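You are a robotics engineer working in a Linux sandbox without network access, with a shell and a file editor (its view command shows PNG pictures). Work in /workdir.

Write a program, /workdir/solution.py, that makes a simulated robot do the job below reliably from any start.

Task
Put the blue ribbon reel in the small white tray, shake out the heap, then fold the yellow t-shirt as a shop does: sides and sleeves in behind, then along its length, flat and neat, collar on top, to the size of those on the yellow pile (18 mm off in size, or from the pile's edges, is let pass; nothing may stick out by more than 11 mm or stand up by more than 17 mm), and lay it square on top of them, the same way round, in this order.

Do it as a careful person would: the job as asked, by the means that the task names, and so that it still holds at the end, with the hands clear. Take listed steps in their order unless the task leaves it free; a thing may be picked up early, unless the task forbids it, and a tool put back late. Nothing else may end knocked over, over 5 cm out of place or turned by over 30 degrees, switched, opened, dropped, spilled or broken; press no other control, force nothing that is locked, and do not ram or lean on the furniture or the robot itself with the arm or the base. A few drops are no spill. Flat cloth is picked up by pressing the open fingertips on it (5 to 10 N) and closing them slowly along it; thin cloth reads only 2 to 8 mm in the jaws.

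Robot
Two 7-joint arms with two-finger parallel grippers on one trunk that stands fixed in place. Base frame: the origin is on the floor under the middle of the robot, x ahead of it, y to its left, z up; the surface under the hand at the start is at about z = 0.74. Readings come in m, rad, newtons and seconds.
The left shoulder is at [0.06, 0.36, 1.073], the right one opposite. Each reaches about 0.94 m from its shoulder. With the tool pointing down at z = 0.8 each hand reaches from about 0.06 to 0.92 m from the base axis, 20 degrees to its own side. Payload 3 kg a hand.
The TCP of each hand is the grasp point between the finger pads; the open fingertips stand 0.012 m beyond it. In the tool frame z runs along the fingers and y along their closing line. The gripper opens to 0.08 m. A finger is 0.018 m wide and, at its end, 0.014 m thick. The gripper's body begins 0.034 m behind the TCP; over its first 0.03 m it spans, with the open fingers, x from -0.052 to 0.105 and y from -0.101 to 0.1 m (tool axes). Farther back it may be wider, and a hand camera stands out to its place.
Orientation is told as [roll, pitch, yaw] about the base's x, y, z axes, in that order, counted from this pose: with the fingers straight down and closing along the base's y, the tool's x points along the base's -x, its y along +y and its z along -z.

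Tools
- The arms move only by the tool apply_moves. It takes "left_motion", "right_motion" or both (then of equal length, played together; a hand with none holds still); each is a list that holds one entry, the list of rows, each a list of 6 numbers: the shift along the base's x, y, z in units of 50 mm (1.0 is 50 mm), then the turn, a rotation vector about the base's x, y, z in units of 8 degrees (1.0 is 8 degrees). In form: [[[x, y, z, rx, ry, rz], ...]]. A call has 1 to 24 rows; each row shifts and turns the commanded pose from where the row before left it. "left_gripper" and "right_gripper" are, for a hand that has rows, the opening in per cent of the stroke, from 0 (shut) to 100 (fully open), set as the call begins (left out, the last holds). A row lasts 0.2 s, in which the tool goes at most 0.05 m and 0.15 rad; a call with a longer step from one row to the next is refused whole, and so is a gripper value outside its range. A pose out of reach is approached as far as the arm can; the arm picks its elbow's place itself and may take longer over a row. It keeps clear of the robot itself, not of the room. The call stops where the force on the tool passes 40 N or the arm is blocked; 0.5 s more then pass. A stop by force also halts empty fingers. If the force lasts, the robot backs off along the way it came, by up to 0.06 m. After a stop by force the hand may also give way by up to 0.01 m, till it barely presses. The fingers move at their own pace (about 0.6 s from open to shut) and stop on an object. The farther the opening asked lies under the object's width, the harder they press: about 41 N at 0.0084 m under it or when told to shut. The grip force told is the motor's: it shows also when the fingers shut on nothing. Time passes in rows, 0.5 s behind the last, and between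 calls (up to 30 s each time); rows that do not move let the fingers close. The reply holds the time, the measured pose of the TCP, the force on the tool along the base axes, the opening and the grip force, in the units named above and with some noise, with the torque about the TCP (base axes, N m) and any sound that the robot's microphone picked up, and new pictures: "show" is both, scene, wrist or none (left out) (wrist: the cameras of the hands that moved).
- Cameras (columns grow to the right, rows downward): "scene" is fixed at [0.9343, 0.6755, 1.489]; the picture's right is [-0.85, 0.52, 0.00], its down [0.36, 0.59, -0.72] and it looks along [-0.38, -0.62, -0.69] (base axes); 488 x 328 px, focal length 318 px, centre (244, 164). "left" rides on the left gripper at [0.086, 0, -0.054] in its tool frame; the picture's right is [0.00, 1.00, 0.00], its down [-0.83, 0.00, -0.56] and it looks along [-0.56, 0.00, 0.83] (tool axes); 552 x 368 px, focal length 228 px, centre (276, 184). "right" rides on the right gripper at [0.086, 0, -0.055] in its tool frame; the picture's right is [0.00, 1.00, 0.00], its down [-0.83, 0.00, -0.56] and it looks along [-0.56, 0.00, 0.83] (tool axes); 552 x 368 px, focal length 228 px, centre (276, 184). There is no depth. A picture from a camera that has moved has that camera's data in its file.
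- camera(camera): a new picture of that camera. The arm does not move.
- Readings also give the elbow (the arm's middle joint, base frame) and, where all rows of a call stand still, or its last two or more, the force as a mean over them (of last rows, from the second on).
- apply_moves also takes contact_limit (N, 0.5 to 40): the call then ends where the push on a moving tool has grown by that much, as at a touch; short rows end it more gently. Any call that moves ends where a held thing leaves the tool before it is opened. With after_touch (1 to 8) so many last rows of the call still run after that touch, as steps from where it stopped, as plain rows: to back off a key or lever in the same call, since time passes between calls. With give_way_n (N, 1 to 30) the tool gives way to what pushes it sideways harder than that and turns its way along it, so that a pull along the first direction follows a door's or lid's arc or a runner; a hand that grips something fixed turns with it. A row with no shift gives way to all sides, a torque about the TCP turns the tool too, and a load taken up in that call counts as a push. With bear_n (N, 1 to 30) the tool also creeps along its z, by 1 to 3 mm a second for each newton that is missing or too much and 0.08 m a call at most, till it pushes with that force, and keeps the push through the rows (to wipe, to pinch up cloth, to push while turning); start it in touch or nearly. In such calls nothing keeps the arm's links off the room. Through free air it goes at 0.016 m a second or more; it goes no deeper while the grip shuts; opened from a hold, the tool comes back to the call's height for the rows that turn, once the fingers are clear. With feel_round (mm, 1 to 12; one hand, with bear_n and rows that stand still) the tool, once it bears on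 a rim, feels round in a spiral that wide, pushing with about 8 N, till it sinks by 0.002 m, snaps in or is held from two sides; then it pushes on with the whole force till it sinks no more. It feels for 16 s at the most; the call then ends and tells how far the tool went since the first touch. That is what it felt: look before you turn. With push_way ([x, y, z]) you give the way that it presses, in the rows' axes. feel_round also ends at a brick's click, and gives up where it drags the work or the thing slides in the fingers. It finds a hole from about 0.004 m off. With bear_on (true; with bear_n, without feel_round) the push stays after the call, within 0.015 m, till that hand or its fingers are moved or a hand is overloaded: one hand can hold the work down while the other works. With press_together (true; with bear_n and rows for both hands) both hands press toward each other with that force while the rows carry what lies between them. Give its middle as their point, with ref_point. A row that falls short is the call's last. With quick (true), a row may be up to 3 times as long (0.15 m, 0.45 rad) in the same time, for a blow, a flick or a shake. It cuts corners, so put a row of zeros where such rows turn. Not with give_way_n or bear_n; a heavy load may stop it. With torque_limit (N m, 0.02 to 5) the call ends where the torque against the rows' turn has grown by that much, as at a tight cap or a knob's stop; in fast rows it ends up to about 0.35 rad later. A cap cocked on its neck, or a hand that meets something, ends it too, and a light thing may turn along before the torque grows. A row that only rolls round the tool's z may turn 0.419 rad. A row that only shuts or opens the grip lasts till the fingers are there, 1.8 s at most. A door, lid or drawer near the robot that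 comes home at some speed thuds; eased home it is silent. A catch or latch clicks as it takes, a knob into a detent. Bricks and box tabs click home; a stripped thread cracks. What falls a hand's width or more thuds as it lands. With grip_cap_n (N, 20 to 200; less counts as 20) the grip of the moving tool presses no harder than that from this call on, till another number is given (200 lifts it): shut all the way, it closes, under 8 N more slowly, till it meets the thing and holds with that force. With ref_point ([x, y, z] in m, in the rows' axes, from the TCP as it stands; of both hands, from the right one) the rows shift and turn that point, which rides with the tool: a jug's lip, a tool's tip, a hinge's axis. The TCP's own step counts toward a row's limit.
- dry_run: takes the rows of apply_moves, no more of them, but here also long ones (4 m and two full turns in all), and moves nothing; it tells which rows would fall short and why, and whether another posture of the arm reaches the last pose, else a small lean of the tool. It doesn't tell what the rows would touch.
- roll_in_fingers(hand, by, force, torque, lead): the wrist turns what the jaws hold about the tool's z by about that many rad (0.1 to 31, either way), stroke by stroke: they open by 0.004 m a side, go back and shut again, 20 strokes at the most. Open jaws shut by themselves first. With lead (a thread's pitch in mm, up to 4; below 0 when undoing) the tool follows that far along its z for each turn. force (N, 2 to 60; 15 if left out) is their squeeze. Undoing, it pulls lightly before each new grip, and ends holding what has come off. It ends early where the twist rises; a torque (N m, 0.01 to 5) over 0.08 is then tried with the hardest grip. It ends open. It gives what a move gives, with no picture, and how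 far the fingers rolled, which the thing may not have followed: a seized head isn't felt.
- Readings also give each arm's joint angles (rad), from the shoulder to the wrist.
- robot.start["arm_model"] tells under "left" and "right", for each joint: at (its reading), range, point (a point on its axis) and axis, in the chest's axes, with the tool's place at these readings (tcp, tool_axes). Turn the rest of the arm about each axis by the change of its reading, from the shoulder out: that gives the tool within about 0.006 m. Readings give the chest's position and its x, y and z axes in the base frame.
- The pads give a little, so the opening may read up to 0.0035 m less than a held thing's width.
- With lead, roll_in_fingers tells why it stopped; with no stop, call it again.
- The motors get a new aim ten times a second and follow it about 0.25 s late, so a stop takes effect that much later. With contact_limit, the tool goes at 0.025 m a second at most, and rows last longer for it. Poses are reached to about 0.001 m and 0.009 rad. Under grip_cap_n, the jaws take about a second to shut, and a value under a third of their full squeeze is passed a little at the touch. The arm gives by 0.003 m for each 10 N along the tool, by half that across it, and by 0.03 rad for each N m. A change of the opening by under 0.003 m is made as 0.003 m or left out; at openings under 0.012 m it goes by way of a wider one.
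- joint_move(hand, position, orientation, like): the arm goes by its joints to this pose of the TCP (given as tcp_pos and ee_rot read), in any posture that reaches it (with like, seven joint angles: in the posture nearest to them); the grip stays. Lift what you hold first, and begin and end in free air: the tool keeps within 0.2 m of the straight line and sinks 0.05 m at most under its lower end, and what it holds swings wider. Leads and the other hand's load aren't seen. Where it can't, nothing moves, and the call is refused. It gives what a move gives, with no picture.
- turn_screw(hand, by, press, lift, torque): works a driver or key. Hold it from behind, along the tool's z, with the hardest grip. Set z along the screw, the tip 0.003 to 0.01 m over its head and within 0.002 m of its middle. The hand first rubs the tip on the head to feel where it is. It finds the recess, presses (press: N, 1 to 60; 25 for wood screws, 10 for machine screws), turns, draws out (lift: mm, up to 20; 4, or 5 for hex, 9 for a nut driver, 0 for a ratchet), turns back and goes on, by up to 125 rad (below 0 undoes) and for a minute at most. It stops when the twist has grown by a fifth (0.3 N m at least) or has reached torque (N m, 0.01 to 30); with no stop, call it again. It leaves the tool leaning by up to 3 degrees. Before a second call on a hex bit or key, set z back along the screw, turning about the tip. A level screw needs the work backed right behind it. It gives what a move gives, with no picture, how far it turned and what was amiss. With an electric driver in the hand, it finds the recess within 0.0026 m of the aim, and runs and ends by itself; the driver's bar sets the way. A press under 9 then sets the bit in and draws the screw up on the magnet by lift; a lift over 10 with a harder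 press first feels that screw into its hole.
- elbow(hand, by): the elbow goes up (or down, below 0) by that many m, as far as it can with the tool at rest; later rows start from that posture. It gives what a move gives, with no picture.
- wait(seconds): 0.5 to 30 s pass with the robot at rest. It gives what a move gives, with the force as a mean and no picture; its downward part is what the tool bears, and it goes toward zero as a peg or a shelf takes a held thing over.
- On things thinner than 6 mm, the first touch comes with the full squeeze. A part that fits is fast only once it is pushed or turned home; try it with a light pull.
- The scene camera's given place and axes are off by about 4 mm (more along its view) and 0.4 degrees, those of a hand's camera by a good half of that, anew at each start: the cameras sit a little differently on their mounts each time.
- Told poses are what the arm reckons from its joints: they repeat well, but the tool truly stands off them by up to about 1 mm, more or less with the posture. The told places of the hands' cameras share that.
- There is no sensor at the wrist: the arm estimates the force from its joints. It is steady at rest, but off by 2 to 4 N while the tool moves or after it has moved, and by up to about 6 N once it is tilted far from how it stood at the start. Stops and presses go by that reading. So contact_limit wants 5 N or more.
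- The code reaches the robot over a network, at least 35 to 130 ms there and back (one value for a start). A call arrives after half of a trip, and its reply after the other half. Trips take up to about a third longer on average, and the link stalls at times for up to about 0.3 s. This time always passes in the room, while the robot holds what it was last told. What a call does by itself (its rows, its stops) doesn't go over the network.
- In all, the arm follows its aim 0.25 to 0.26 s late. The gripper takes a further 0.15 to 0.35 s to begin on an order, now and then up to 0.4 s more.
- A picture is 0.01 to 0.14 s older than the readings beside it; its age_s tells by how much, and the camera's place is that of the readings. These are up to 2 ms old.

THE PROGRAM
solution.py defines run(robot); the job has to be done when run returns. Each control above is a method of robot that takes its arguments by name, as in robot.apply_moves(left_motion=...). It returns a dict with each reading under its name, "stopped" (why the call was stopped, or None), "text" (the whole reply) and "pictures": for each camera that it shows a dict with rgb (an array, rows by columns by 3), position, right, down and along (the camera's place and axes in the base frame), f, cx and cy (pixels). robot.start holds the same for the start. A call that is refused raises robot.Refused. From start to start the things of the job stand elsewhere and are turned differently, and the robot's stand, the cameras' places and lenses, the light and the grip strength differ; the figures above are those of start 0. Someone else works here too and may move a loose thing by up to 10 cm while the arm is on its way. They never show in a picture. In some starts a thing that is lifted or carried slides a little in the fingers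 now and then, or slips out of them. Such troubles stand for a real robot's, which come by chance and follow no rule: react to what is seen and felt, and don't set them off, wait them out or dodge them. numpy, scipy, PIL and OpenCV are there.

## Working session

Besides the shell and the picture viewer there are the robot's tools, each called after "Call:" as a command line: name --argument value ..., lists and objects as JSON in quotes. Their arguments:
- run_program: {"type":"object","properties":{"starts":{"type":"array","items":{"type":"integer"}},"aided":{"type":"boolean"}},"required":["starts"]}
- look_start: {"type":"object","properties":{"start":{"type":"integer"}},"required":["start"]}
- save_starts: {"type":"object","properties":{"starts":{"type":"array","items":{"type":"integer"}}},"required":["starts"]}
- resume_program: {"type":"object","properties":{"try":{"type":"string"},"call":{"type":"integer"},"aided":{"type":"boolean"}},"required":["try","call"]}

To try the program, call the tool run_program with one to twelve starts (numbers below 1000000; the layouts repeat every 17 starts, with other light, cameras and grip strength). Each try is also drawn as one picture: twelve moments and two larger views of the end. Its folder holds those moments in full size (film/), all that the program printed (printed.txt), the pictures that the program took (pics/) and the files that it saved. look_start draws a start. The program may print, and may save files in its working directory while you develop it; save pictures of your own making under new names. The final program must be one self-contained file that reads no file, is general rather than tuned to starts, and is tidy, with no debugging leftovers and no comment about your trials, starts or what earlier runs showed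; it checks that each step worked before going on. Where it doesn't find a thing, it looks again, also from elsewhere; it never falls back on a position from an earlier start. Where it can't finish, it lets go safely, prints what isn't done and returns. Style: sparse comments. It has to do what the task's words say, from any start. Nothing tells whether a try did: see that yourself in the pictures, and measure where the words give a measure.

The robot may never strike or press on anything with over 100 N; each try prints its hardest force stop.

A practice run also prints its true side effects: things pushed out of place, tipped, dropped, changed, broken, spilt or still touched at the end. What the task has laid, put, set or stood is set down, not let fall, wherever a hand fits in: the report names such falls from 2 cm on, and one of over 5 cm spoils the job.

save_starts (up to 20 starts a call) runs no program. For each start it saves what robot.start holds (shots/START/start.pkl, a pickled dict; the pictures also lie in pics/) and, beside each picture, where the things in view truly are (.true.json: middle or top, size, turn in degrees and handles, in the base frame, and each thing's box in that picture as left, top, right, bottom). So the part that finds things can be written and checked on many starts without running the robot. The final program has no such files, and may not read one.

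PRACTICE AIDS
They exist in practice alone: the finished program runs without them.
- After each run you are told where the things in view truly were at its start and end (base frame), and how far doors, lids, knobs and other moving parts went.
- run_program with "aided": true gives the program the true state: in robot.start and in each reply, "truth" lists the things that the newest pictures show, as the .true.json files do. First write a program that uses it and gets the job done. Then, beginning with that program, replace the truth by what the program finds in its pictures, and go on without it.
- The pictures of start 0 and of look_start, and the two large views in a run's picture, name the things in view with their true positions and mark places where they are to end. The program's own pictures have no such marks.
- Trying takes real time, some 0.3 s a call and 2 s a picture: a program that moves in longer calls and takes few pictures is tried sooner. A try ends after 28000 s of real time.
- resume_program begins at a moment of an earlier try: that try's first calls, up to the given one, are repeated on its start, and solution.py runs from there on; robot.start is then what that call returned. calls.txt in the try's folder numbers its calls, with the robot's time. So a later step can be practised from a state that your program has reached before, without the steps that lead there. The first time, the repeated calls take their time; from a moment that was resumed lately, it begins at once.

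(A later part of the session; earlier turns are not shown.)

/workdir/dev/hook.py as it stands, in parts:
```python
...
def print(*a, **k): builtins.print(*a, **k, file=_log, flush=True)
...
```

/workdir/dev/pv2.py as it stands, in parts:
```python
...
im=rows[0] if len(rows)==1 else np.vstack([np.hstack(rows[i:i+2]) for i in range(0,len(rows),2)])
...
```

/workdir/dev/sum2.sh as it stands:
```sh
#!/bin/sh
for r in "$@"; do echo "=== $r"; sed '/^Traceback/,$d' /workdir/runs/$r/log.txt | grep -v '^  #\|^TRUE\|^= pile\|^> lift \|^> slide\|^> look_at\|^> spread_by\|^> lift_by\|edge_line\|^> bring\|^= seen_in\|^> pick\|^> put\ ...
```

Call:
run_program --starts '[102,107,113,114,116,117,105,111,110,108,115,104]' --aided true

```text
start 102: the program ran to its end; ended at 726 s after 302 calls; force stops 0; side effects: tee board was pushed out of place; picture: runs/056_start102/film.png
truly, at the start (base frame, m): blue ribbon reel middle [0.455, 0.069, 0.8], turned -93.0 degrees; small white tray top [0.671, -0.472, 0.744], turned -53.0 degrees; yellow t-shirt middle [0.749, 0.419, 0.775], its own corners (two of the hem, then the upper outer ends) [[0.81, 0.44, 0.741], [0.756, 0.396, 0.741], [0.645, 0.437, 0.742], [0.727, 0.46, 0.741]], the middle of its top edge [0.734, 0.441, 0.817], 17% lying open; folded yellow t-shirt middle [0.521, 0.065, 0.779], turned -93.0 degrees; folded yellow t-shirt middle [0.527, 0.064, 0.758], turned -94.0 degrees; grey pile mat middle [0.525, 0.065, 0.744], turned -93.0 degrees; small white tray middle [0.671, -0.472, 0.75], turned -53.0 degrees
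truly, at the end (base frame, m): blue ribbon reel middle [0.67, -0.475, 0.755], turned -151.0 degrees; small white tray top [0.671, -0.472, 0.744], turned -53.0 degrees; yellow t-shirt middle [0.445, -0.254, 0.801], its own corners (two of the hem, then the upper outer ends) [[0.421, -0.137, 0.794], [0.489, -0.171, 0.799], [0.409, -0.204, 0.812], [0.508, -0.216, 0.803]], the middle of its top edge [0.451, -0.129, 0.792], 28% lying open

start 107: the program ran to its end; ended at 737 s after 317 calls; force stops 0; side effects: tee board was pushed out of place; picture: runs/056_start107/film.png
truly, at the start (base frame, m): blue ribbon reel middle [0.486, 0.138, 0.8], turned -97.0 degrees; small white tray top [0.685, -0.526, 0.744], turned -61.0 degrees; yellow t-shirt middle [0.742, 0.422, 0.775], its own corners (two of the hem, then the upper outer ends) [[0.8, 0.451, 0.741], [0.752, 0.4, 0.741], [0.637, 0.425, 0.742], [0.714, 0.459, 0.741]], the middle of its top edge [0.724, 0.442, 0.817], 17% lying open; folded yellow t-shirt middle [0.552, 0.129, 0.779], turned -97.0 degrees; folded yellow t-shirt middle [0.558, 0.125, 0.758], turned -98.0 degrees; grey pile mat middle [0.556, 0.129, 0.744], turned -97.0 degrees
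truly, at the end (base frame, m): blue ribbon reel middle [0.688, -0.528, 0.755], turned -161.0 degrees; small white tray top [0.685, -0.526, 0.744], turned -61.0 degrees; yellow t-shirt middle [0.496, 0.202, 0.747], its own corners (two of the hem, then the upper outer ends) [[0.434, -0.053, 0.751], [0.5, -0.047, 0.742], [0.464, 0.338, 0.745], [0.562, 0.319, 0.742]], the middle of its top edge [0.52, 0.419, 0.742], 52% lying open; folded yellow t-shirt middle [0.44, -0.33, 0.779], turned -5.0 degrees

start 113: the program ran to its end; ended at 753 s after 321 calls; force stops 1, the hardest at 40 N; side effects: tee board was pushed out of place; picture: runs/056_start113/film.png
truly, at the start (base frame, m): blue ribbon reel middle [0.542, 0.105, 0.8], turned -100.0 degrees; small white tray top [0.741, -0.538, 0.744], turned -85.0 degrees; yellow t-shirt middle [0.794, 0.368, 0.775], its own corners (two of the hem, then the upper outer ends) [[0.854, 0.395, 0.741], [0.804, 0.346, 0.741], [0.69, 0.376, 0.742], [0.769, 0.406, 0.741]], the middle of its top edge [0.778, 0.388, 0.817], 17% lying open; folded yellow t-shirt middle [0.607, 0.093, 0.779], turned -99.0 degrees; folded yellow t-shirt middle [0.613, 0.086, 0.758], turned -100.0 degrees; grey pile mat middle [0.611, 0.093, 0.744], turned -100.0 degrees
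truly, at the end (base frame, m): blue ribbon reel middle [0.74, -0.535, 0.755], turned -158.0 degrees; small white tray top [0.741, -0.538, 0.744], turned -85.0 degrees; yellow t-shirt middle [0.689, 0.244, 0.747], its own corners (two of the hem, then the upper outer ends) [[0.888, 0.006, 0.763], [0.823, 0.317, 0.764], [0.474, 0.358, 0.742], [0.846, 0.354, 0.749]], the middle of its top edge [0.562, 0.362, 0.742], 54% lying open; folded yellow t-shirt middle [0.475, -0.33, 0.779], turned -7.0 degrees

start 114: the program ran to its end; ended at 432 s after 195 calls; force stops 0; side effects: none; picture: runs/056_start114/film.png
truly, at the start (base frame, m): blue ribbon reel middle [0.543, 0.075, 0.8], turned -71.0 degrees; small white tray top [0.768, -0.56, 0.744], turned -106.0 degrees; yellow t-shirt middle [0.654, -0.253, 0.776], its own corners (two of the hem, then the upper outer ends) [[0.581, -0.249, 0.743], [0.666, -0.231, 0.76], [0.67, -0.354, 0.741], [0.6, -0.176, 0.741]], the middle of its top edge [0.747, -0.3, 0.742], 17% lying open; folded yellow t-shirt middle [0.606, 0.095, 0.779], turned -71.0 degrees; folded yellow t-shirt middle [0.613, 0.103, 0.758], turned -72.0 degrees; grey pile mat middle [0.61, 0.097, 0.744], turned -71.0 degrees
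truly, at the end (base frame, m): blue ribbon reel middle [0.768, -0.558, 0.755], turned -129.0 degrees; small white tray top [0.769, -0.56, 0.744], turned -106.0 degrees; yellow t-shirt middle [0.604, 0.098, 0.8], its own corners (two of the hem, then the upper outer ends) [[0.704, 0.17, 0.808], [0.702, 0.085, 0.796], [0.633, 0.161, 0.8], [0.648, 0.063, 0.804]], the middle of its top edge [0.714, 0.153, 0.803], 29% lying open

start 116: the program ran to its end; ended at 711 s after 317 calls; force stops 0; side effects: none; picture: runs/056_start116/film.png
truly, at the start (base frame, m): blue ribbon reel middle [0.478, 0.108, 0.8], turned -105.0 degrees; small white tray top [0.675, -0.526, 0.744], turned -86.0 degrees; yellow t-shirt middle [0.734, 0.428, 0.775], its own corners (two of the hem, then the upper outer ends) [[0.794, 0.452, 0.741], [0.743, 0.406, 0.741], [0.63, 0.441, 0.742], [0.71, 0.467, 0.741]], the middle of its top edge [0.718, 0.449, 0.817], 17% lying open; folded yellow t-shirt middle [0.542, 0.091, 0.779], turned -104.0 degrees; folded yellow t-shirt middle [0.548, 0.086, 0.758], turned -105.0 degrees; grey pile mat middle [0.546, 0.091, 0.744], turned -105.0 degrees
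truly, at the end (base frame, m): blue ribbon reel middle [0.673, -0.525, 0.755], turned -174.0 degrees; small white tray top [0.676, -0.526, 0.744], turned -86.0 degrees; yellow t-shirt middle [0.532, 0.099, 0.8], its own corners (two of the hem, then the upper outer ends) [[0.652, 0.131, 0.794], [0.625, 0.046, 0.802], [0.593, 0.144, 0.805], [0.556, 0.036, 0.799]], the middle of its top edge [0.648, 0.064, 0.792], 28% lying open; narrow petal cup middle [0.815, -0.276, 1.505], turned -90.0 degrees

start 117: the program ran to its end; ended at 664 s after 288 calls; force stops 0; side effects: tee board was pushed out of place; picture: runs/056_start117/film.png
truly, at the start (base frame, m): blue ribbon reel middle [0.511, -0.152, 0.8], turned -91.0 degrees; small white tray top [0.725, -0.792, 0.744], turned -70.0 degrees; yellow t-shirt middle [0.806, 0.17, 0.775], its own corners (two of the hem, then the upper outer ends) [[0.865, 0.197, 0.741], [0.816, 0.148, 0.741], [0.702, 0.177, 0.742], [0.78, 0.208, 0.741]], the middle of its top edge [0.789, 0.19, 0.817], 17% lying open; folded yellow t-shirt middle [0.577, -0.153, 0.779], turned -90.0 degrees; folded yellow t-shirt middle [0.583, -0.151, 0.758], turned -91.0 degrees; grey pile mat middle [0.581, -0.152, 0.744], turned -91.0 degrees
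truly, at the end (base frame, m): blue ribbon reel middle [0.726, -0.789, 0.755], turned -148.0 degrees; small white tray top [0.727, -0.791, 0.744], turned -70.0 degrees; yellow t-shirt middle [0.604, -0.29, 0.773], its own corners (two of the hem, then the upper outer ends) [[0.632, -0.253, 0.746], [0.624, -0.261, 0.75], [0.529, -0.347, 0.743], [0.636, -0.248, 0.776]], the middle of its top edge [0.641, -0.374, 0.742], 17% lying open

start 105: the program ran to its end; ended at 682 s after 290 calls; force stops 0; side effects: tee board was pushed out of place; picture: runs/056_start105/film.png
truly, at the start (base frame, m): blue ribbon reel middle [0.402, -0.228, 0.8], turned -72.0 degrees; small white tray top [0.639, -0.71, 0.744], turned -63.0 degrees; yellow t-shirt middle [0.707, 0.171, 0.775], its own corners (two of the hem, then the upper outer ends) [[0.768, 0.194, 0.741], [0.715, 0.148, 0.741], [0.603, 0.185, 0.742], [0.684, 0.211, 0.741]], the middle of its top edge [0.692, 0.193, 0.817], 17% lying open; folded yellow t-shirt middle [0.465, -0.207, 0.779], turned -71.0 degrees; folded yellow t-shirt middle [0.472, -0.199, 0.758], turned -73.0 degrees; grey pile mat middle [0.468, -0.206, 0.744], turned -72.0 degrees
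truly, at the end (base frame, m): blue ribbon reel middle [0.639, -0.71, 0.755], turned -124.0 degrees; small white tray top [0.639, -0.71, 0.744], turned -63.0 degrees; yellow t-shirt middle [0.749, -0.305, 0.753], its own corners (two of the hem, then the upper outer ends) [[0.73, -0.475, 0.751], [0.586, -0.274, 0.742], [0.781, -0.023, 0.75], [0.798, -0.486, 0.755]], the middle of its top edge [0.666, -0.257, 0.748], 42% lying open

start 111: the program ran to its end; ended at 639 s after 280 calls; force stops 0; side effects: none; picture: runs/056_start111/film.png
truly, at the start (base frame, m): blue ribbon reel middle [0.393, 0.111, 0.8], turned -94.0 degrees; small white tray top [0.628, -0.473, 0.744], turned -113.0 degrees; yellow t-shirt middle [0.504, -0.203, 0.776], its own corners (two of the hem, then the upper outer ends) [[0.431, -0.199, 0.743], [0.516, -0.181, 0.76], [0.52, -0.304, 0.741], [0.45, -0.126, 0.741]], the middle of its top edge [0.597, -0.251, 0.742], 17% lying open; folded yellow t-shirt middle [0.459, 0.105, 0.779], turned -94.0 degrees; folded yellow t-shirt middle [0.465, 0.103, 0.758], turned -95.0 degrees; grey pile mat middle [0.463, 0.105, 0.744], turned -94.0 degrees; small white tray middle [0.628, -0.473, 0.75], turned -113.0 degrees
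truly, at the end (base frame, m): blue ribbon reel middle [0.629, -0.474, 0.755], turned -160.0 degrees; small white tray top [0.628, -0.473, 0.744], turned -113.0 degrees; yellow t-shirt middle [0.457, 0.11, 0.8], its own corners (two of the hem, then the upper outer ends) [[0.572, 0.15, 0.797], [0.56, 0.058, 0.796], [0.494, 0.154, 0.803], [0.483, 0.063, 0.802]], the middle of its top edge [0.576, 0.103, 0.792], 28% lying open

start 110: the program ran to its end; ended at 433 s after 193 calls; force stops 0; side effects: none; picture: runs/056_start110/film.png
truly, at the start (base frame, m): blue ribbon reel middle [0.399, 0.192, 0.8], turned -99.0 degrees; small white tray top [0.64, -0.453, 0.744], turned -75.0 degrees; yellow t-shirt middle [0.701, 0.466, 0.775], its own corners (two of the hem, then the upper outer ends) [[0.761, 0.49, 0.741], [0.71, 0.444, 0.741], [0.597, 0.479, 0.742], [0.677, 0.506, 0.741]], the middle of its top edge [0.685, 0.487, 0.817], 17% lying open; folded yellow t-shirt middle [0.465, 0.182, 0.779], turned -98.0 degrees; folded yellow t-shirt middle [0.471, 0.176, 0.758], turned -100.0 degrees; grey pile mat middle [0.469, 0.182, 0.744], turned -99.0 degrees
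truly, at the end (base frame, m): blue ribbon reel middle [0.641, -0.455, 0.755], turned -167.0 degrees; small white tray top [0.64, -0.453, 0.744], turned -75.0 degrees; yellow t-shirt middle [0.458, 0.188, 0.8], its own corners (two of the hem, then the upper outer ends) [[0.571, 0.209, 0.796], [0.566, 0.127, 0.798], [0.494, 0.238, 0.802], [0.499, 0.13, 0.801]], the middle of its top edge [0.577, 0.169, 0.793], 27% lying open

start 108: the program ran to its end; ended at 463 s after 205 calls; force stops 1, the hardest at 40 N; side effects: none; picture: runs/056_start108/film.png
truly, at the start (base frame, m): blue ribbon reel middle [0.467, 0.222, 0.8], turned -90.0 degrees; small white tray top [0.715, -0.345, 0.744], turned -95.0 degrees; yellow t-shirt middle [0.745, 0.526, 0.775], its own corners (two of the hem, then the upper outer ends) [[0.803, 0.554, 0.741], [0.755, 0.504, 0.741], [0.64, 0.53, 0.742], [0.718, 0.563, 0.741]], the middle of its top edge [0.728, 0.546, 0.817], 17% lying open; folded yellow t-shirt middle [0.533, 0.222, 0.779], turned -89.0 degrees; folded yellow t-shirt middle [0.539, 0.224, 0.758], turned -90.0 degrees; grey pile mat middle [0.537, 0.222, 0.744], turned -90.0 degrees
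truly, at the end (base frame, m): blue ribbon reel middle [0.717, -0.346, 0.755], turned -143.0 degrees; small white tray top [0.715, -0.345, 0.744], turned -95.0 degrees; yellow t-shirt middle [0.526, 0.224, 0.8], its own corners (two of the hem, then the upper outer ends) [[0.629, 0.289, 0.796], [0.641, 0.189, 0.796], [0.558, 0.268, 0.8], [0.571, 0.167, 0.799]], the middle of its top edge [0.647, 0.218, 0.792], 29% lying open

start 115: the program ran to its end; ended at 424 s after 196 calls; force stops 0; side effects: none; picture: runs/056_start115/film.png
truly, at the start (base frame, m): blue ribbon reel middle [0.48, 0.21, 0.8], turned -98.0 degrees; small white tray top [0.681, -0.468, 0.744], turned -75.0 degrees; yellow t-shirt middle [0.746, 0.473, 0.775], its own corners (two of the hem, then the upper outer ends) [[0.807, 0.494, 0.741], [0.753, 0.451, 0.741], [0.642, 0.491, 0.742], [0.724, 0.514, 0.741]], the middle of its top edge [0.731, 0.495, 0.817], 17% lying open; folded yellow t-shirt middle [0.546, 0.201, 0.779], turned -97.0 degrees; folded yellow t-shirt middle [0.552, 0.196, 0.758], turned -98.0 degrees; grey pile mat middle [0.55, 0.201, 0.744], turned -98.0 degrees
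truly, at the end (base frame, m): blue ribbon reel middle [0.683, -0.468, 0.755], turned -167.0 degrees; small white tray top [0.681, -0.468, 0.744], turned -75.0 degrees; yellow t-shirt middle [0.536, 0.204, 0.8], its own corners (two of the hem, then the upper outer ends) [[0.639, 0.238, 0.796], [0.638, 0.161, 0.799], [0.584, 0.237, 0.803], [0.577, 0.159, 0.799]], the middle of its top edge [0.657, 0.186, 0.786], 29% lying open; moss disc middle [0.829, 0.13, 1.492], turned -90.0 degrees; screw-on bud middle [0.87, -0.018, 1.516], turned -90.0 degrees; calyx middle [0.9, 0.048, 1.494], turned -90.0 degrees

start 104: the program ran to its end; ended at 431 s after 194 calls; force stops 0; side effects: none; picture: runs/056_start104/film.png
truly, at the start (base frame, m): blue ribbon reel middle [0.41, 0.139, 0.8], turned -88.0 degrees; small white tray top [0.651, -0.435, 0.744], turned -114.0 degrees; yellow t-shirt middle [0.602, 0.465, 0.775], its own corners (two of the hem, then the upper outer ends) [[0.661, 0.49, 0.741], [0.611, 0.442, 0.741], [0.497, 0.474, 0.742], [0.577, 0.503, 0.741]], the middle of its top edge [0.586, 0.486, 0.817], 17% lying open; folded yellow t-shirt middle [0.476, 0.141, 0.779], turned -87.0 degrees; folded yellow t-shirt middle [0.485, 0.145, 0.758], turned -89.0 degrees; grey pile mat middle [0.48, 0.142, 0.744], turned -88.0 degrees; small white tray middle [0.651, -0.435, 0.75], turned -114.0 degrees
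truly, at the end (base frame, m): blue ribbon reel middle [0.653, -0.433, 0.755], turned -150.0 degrees; small white tray top [0.651, -0.435, 0.744], turned -114.0 degrees; yellow t-shirt middle [0.469, 0.146, 0.8], its own corners (two of the hem, then the upper outer ends) [[0.576, 0.201, 0.796], [0.581, 0.132, 0.802], [0.506, 0.199, 0.802], [0.513, 0.097, 0.799]], the middle of its top edge [0.59, 0.147, 0.797], 27% lying open; moss disc middle [0.779, 0.13, 1.492], turned -90.0 degrees
```

```bash
cd /workdir; sh dev/sum2.sh $(cd runs; ls -d 056_*)
```

```text
=== 056_start102
(72.1,m0.18,ov0.231) trail (-141.0,m0.23,ov0.376) S0.620 (-7.2,m0.61,ov0.738) S0.311 (159.7,m0.85,ov0.928) S0.424 (91.9,m0.55,ov0.728) S0.424 (91.0,m0.56,ov0.730) FOLD 1163 (84.9,m0.91,ov0.939) 
W [179, 181, 181, 183, 186, 188, 195, 205]
Shaking the shirt out again: the sides are not folded neatly
(-100.3,m0.35,ov0.479) trail (-118.5,m0.23,ov0.320) S0.620 (-113.6,m0.28,ov0.359) S0.620 (-173.8,m0.39,ov0.731) trail (109.5,m0.30,ov0.380) S0.620 (142.9,m0.40,ov0.556) S0.433 (87.5,m0.53,ov0.713) FOLD 2743 (82.6,m0.92,ov0.946) 
W [199, 197, 191, 189, 187, 193, 200, 208]
GAPS 0.0053 0.004
=== 056_start104
(1.9,m0.23,ov0.190) trail (56.6,m0.22,ov0.370) S0.620 (1.1,m0.56,ov0.706) S0.311 (157.8,m0.87,ov0.923) S0.424 (92.6,m0.58,ov0.723) S0.424 (90.6,m0.57,ov0.739) FOLD 1316 (83.7,m0.90,ov0.934) 
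W [189, 191, 192, 189, 191, 192, 192, 199]
GAPS 0.0064 0.0036
T patted own ( 104   52  56) ( 105  -18  63) (  33   54  62) (  35  -50  59) neck ( 115   -3  58) corners (-117  -90  59) (-119   93  65) ( 107 -106  71) ( 103  107  48) top 0.821 real 2108
EXTENT [-123. -109.] [126. 108.] print [-29.  -4.]
= packet_errors [0.008, 0.013, 0.007, 0.007]
=== 056_start105
down 
Trying the mat again: the left hand did not arrive
(-148.6,m0.15,ov0.138) trail (-159.9,m0.26,ov0.281) S0.620 (-146.3,m0.35,ov0.561) S0.620 (100.7,m0.68,ov0.856) S0.490 (-0.2,m0.64,ov0.780) S0.311 (-160.7,m0.84,ov0.919) S0.424 (-93.5,m0.58,ov0.719) S0.424 (-92.4,m0.56,ov0.726) FOLD 2148 (-83.5,m0.92,ov0.936) 
W [199, 196, 195, 195, 195, 195, 199, 200]
GAPS 0.002 0.0067
T patted own ( 125   36  53) ( 104  -59  58) (  44   43  59) (  25  -69  63) neck ( 116    0  54) corners (-120  -97  66) (-107   94  65) ( 104 -113  65) ( 121   90  51) top 0.817 real 2714
EXTENT [-120. -118.] [133.  95.] print [-30.   0.]
= packet_errors [0.015, 0.017, 0.002, 0.006]
Folding the shirt again: the shirt does not lie square on the pile
down (-101.5,m0.18,ov0.193) trail (36.4,m0.26,ov0.281) S0.620 
=== 056_start107
(80.0,m0.18,ov0.223) trail (59.7,m0.24,ov0.389) S0.620 (140.2,m0.48,ov0.549) S0.620 
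Shaking the shirt out again: a pinch came up empty
(139.9,m0.47,ov0.594) S0.343 (103.5,m0.63,ov0.829) S0.490 (-2.7,m0.65,ov0.736) S0.311 (161.6,m0.69,ov0.911) S0.424 (89.7,m0.48,ov0.688) FOLD 1823 (83.5,m0.96,ov0.960) 
W [194, 193, 190, 185, 185, 186, 190, 194]
GAPS 0.0047 0.0021
T patted own ( 107   41  52) (  95  -43  60) (  37   54  64) (  39  -64  59) neck ( 124    2  49) corners (-114  -88  63) (-116   98  65) ( 113  -98  67) ( 113  103  65) top 0.818 real 2390
EXTENT [-125. -100.] [127. 109.] print [-34.   8.]
= packet_errors [0.009, 0.016, -0.001, 0.008]
Folding the shirt again: the shirt does not lie square on the pile
down trail (132.0,m0.22,ov0.290) S0.620 (126.3,m0.46,ov0.547) S0.433 (85.4,m0.60,ov0.772) S0.424 (88.5,m0.61,ov0.712) FOLD 3151 (83.5,m0.97,ov0.957) 
=== 056_start108
(130.0,m0.17,ov0.216) trail (-49.8,m0.28,ov0.303) S0.620 (6.0,m0.53,ov0.664) S0.311 (158.2,m0.87,ov0.921) S0.424 (90.7,m0.58,ov0.713) S0.424 (90.1,m0.56,ov0.723) FOLD 1249 (83.6,m0.92,ov0.957) 
W [193, 193, 192, 193, 191, 189, 189, 193]
GAPS 0.0059 0.0051
T patted own ( 100   64  56) ( 109  -36  56) (  29   46  60) (  39  -57  59) neck ( 117   -7  52) corners (-114  -96  61) (-122   89  60) ( 109 -105  60) (  94  117  39) top 0.818 real 2076
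EXTENT [-121. -104.] [116. 119.] print [-28.  -3.]
= packet_errors [0.014, 0.001, 0.013, 0.008]
Trying the mat again: a move was stopped: stopped in row 15 (right hand): the force on the tool passed its limit at 40 N (the readings are from after the stop); the commanded pose is now the measured one
=== 056_start110
(-74.1,m0.19,ov0.194) trail (38.6,m0.25,ov0.376) S0.620 (-3.7,m0.55,ov0.709) S0.311 (156.3,m0.79,ov0.913) S0.424 (90.6,m0.57,ov0.716) S0.424 (90.7,m0.59,ov0.722) FOLD 1170 (82.0,m0.93,ov0.950) 
W [193, 189, 190, 189, 191, 191, 196, 198]
GAPS 0.0062 0.0031
T patted own ( 104   38  56) ( 109  -45  58) (  24   56  62) (  43  -50  61) neck ( 115   -2  54) corners (-111  -95  55) (-120   91  68) ( 104 -106  49) ( 103  109  68) top 0.819 real 2059
EXTENT [-123. -101.] [126. 109.] print [-30.   2.]
= packet_errors [0.008, 0.013, 0.0, 0.006]
=== 056_start111
(-103.6,m0.16,ov0.153) trail (114.2,m0.25,ov0.307) S0.620 (-1.6,m0.48,ov0.669) S0.311 (-157.5,m0.88,ov0.931) S0.424 (-90.5,m0.58,ov0.722) FOLD 986 
Shaking the shirt out again: a move was stopped: stopped in row 4 (left hand): the held thing left the tool; the commanded pose is now the measured one
trail (-68.4,m0.25,ov0.341) trail (124.7,m0.23,ov0.315) S0.620 (-1.6,m0.53,ov0.696) S0.311 (-158.2,m0.67,ov0.911) S0.424 (-91.6,m0.57,ov0.713) S0.424 (-93.3,m0.59,ov0.723) FOLD 2381 (-82.8,m0.91,ov0.962) 
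W [193, 193, 192, 191, 192, 192, 196, 196]
GAPS 0.0035 0.0073
T patted own ( 105   50  57) ( 101  -43  56) (  28   47  63) (  25  -45  62) neck ( 113    3  52) corners (-119  -93  53) (-121   91  65) ( 111  -99  63) (  99  107  58) top 0.821 real 2926
EXTENT [-124. -108.] [124. 107.] print [-32.  -6.]
= packet_errors [0.006, 0.012, 0.005, 0.006]
=== 056_start113
Trying the mat again: the left hand did not arrive
(73.3,m0.16,ov0.220) trail (120.5,m0.29,ov0.359) S0.620 (129.4,m0.46,ov0.567) S0.343 (106.6,m0.53,ov0.811) S0.490 (1.3,m0.60,ov0.746) S0.311 (159.4,m0.74,ov0.896) S0.424 (89.8,m0.39,ov0.664) S0.424 (90.7,m0.53,ov0.708) S0.424 (89.5,m0.57,ov0.717) FOLD 1849 (81.5,m0.93,ov0.953) 
W [195, 196, 196, 196, 197, 195, 199, 204]
GAPS 0.0083 0.0036
T patted own ( 102   50  57) ( 115  -40  59) (  23   45  62) (  45  -46  60) neck ( 117  -23  59) corners (-116 -100  57) (-120   96  65) ( 101 -115  62) (  97  120  51) top 0.817 real 2523
EXTENT [-118. -114.] [132. 118.] print [-33. -12.]
= packet_errors [0.014, 0.014, 0.021, 0.012]
Folding the shirt again: the shirt does not lie square on the pile
down trail (134.4,m0.21,ov0.189) trail (139.6,m0.27,ov0.291) S0.620 (-48.3,m0.27,ov0.454) S0.620 
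=== 056_start114
(-103.1,m0.16,ov0.152) trail (108.2,m0.24,ov0.295) S0.620 (4.1,m0.52,ov0.665) S0.311 (-160.1,m0.81,ov0.919) S0.424 (-93.2,m0.51,ov0.696) FOLD 1069 (-81.6,m0.94,ov0.960) 
W [190, 193, 195, 195, 197, 195, 200, 200]
GAPS 0.0032 0.0029
T patted own ( 110   39  71) (  85  -43  57) (  40   50  60) (  26  -48  63) neck ( 114   19  65) corners (-119 -101  61) (-113   98  54) (  94 -109  42) ( 114   93  45) top 0.817 real 1900
EXTENT [-122. -108.] [125. 113.] print [-37.   7.]
= packet_errors [0.008, 0.01, 0.011, 0.007]
=== 056_start115
Trying the reel again: a move was stopped: stopped in row 12 (right hand): the held thing left the tool; the commanded pose is now the measured one
(-92.5,m0.19,ov0.203) trail (7.8,m0.20,ov0.340) S0.620 (140.1,m0.49,ov0.587) S0.343 (102.2,m0.57,ov0.867) S0.424 (82.9,m0.62,ov0.804) FOLD 1085 (83.9,m0.92,ov0.950) 
W [189, 188, 192, 194, 196, 196, 200, 200]
GAPS 0.0067 0.0038
T patted own (  94   49  56) ( 100  -28  59) (  38   41  63) (  41  -37  59) neck ( 117   -2  47) corners (-116 -100  62) (-122   98  60) ( 109 -100  75) ( 106  108  67) top 0.823 real 1825
EXTENT [-129. -106.] [122. 110.] print [-32.  -0.]
= packet_errors [0.011, 0.015, 0.006, 0.004]
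=== 056_start116
Trying the reel again: a move was stopped: stopped in row 9 (right hand): the held thing left the tool; the commanded pose is now the measured one
(72.8,m0.16,ov0.217) trail (55.8,m0.25,ov0.378) S0.620 (136.0,m0.54,ov0.637) S0.343 (105.8,m0.58,ov0.726) S0.490 (-3.3,m0.65,ov0.726) S0.311 (160.6,m0.91,ov0.943) S0.424 (90.1,m0.48,ov0.684) S0.433 (81.3,m0.58,ov0.799) S0.424 (81.0,m0.48,ov0.677) S0.424 trail (7.9,m0.19,ov0.342) S0.620 (135.0,m0.49,ov0.608) S0.433 (88.3,m0.50,ov0.730) S0.424 (87.6,m0.62,ov0.737) FOLD 2640 (83.4,m0.94,ov0.954) 
W [193, 191, 188, 188, 191, 192, 196, 202]
GAPS 0.0033 0.0044
T patted own ( 100   59  54) (  93  -29  62) (  41   59  65) (  28  -54  59) neck ( 111   -7  52) corners (-125  -98  62) (-121   95  59) ( 105 -108  69) (  94  113  58) top 0.818 real 3087
EXTENT [-127. -110.] [121. 111.] print [-30.   1.]
= packet_errors [0.009, 0.012, 0.011, 0.006]
=== 056_start117
down (-108.5,m0.14,ov0.166) trail (18.6,m0.26,ov0.342) S0.620 (-90.2,m0.34,ov0.493) trail (39.6,m0.27,ov0.335) S0.620 (-139.3,m0.46,ov0.587) S0.490 (-0.8,m0.64,ov0.709) S0.311 (-157.6,m0.59,ov0.878) S0.424 (-92.1,m0.47,ov0.679) S0.424 (-92.3,m0.56,ov0.732) S0.424 (-90.3,m0.55,ov0.726) FOLD 2433 (-82.9,m0.92,ov0.944) 
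W [198, 197, 198, 200, 201, 200, 202, 205]
GAPS 0.0055 0.0035
T patted own (  96   65  60) (  92  -35  56) (  36   50  57) (  23  -44  67) neck ( 114   15  53) corners (-123  -96  63) (-126   98  59) ( 101 -102  64) (  92  119  57) top 0.821 real 3032
EXTENT [-133. -104.] [124. 121.] print [-43.   6.]
= packet_errors [0.016, 0.02, 0.015, 0.007]
Folding the shirt again: the shirt does not lie square on the pile
down 
```

```bash
cd /workdir; cat dev/pv2.py; python3 dev/pv2.py $(cd runs; ls -d 056_*) ; python3 -c "
import cv2; im=cv2.imread('/tmp/a.png'); print(im.shape)"
```

```text
exec(open('/workdir/dev/off.py').read())
rows=[]
for run in sys.argv[1:]:
    L=open(f'/workdir/runs/{run}/log.txt').read().split('\n'); P=pairs(run)
    calls=[l.split() for l in open(f'/workdir/runs/{run}/calls.txt') if l[:1].isdigit()]
    ns=[]; last=0
    for l in L:
        if l.startswith('  #'): last=int(l.split()[0][1:])
        if l.startswith('= packet_errors'): ns.append((last,l[16:]))
    views=[int(os.path.basename(v)[1:4]) for v in sorted(glob.glob(f'/workdir/runs/{run}/v*_view.png'))]
    assert len(views)==len(P),(len(views),len(P))
    for n,txt in ns:
        ps=P[[i for i,v in enumerate(views) if v>n][0]][1]
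        b=Bench(None); b.note_pile(ps)
        a=np.arange(0.16,-0.16,-0.001); U,V=np.meshgrid(a,a,indexing='ij'); Q=placed(b.mat,np.dstack([U,V]))
        import stereo as ST
        ims=[cv2.remap(p['rgb'],*ST.warp(p,Q[...,0],Q[...,1],0.805),cv2.INTER_LINEAR)[...,::-1].copy() for p in ps]
        for im in ims:
            for m,c in ((0,(255,0,0)),(18,(0,0,255))): cv2.rectangle(im,(160-107-m,160-122-m),(160+107+m,160+122+m),c,1)
        im=np.hstack(ims).copy(); cv2.putText(im,run+' '+str(n)+' '+txt,(4,14),0,0.45,(255,255,255),1); rows.append(im)
if len(rows)>1 and len(rows)%2: rows.append(0*rows[0])
im=rows[0] if len(rows)==1 else np.vstack([np.hstack(rows[i:i+2]) for i in range(0,len(rows),2)])
cv2.imwrite('/tmp/a.png',cv2.resize(im,None,fx=1.15,fy=1.15))
(2208, 1472, 3)[ WARN:0@8.794] global loadsave.cpp:1063 imwrite_ Unsupported depth image for selected encoder is fallbacked to CV_8U.
```

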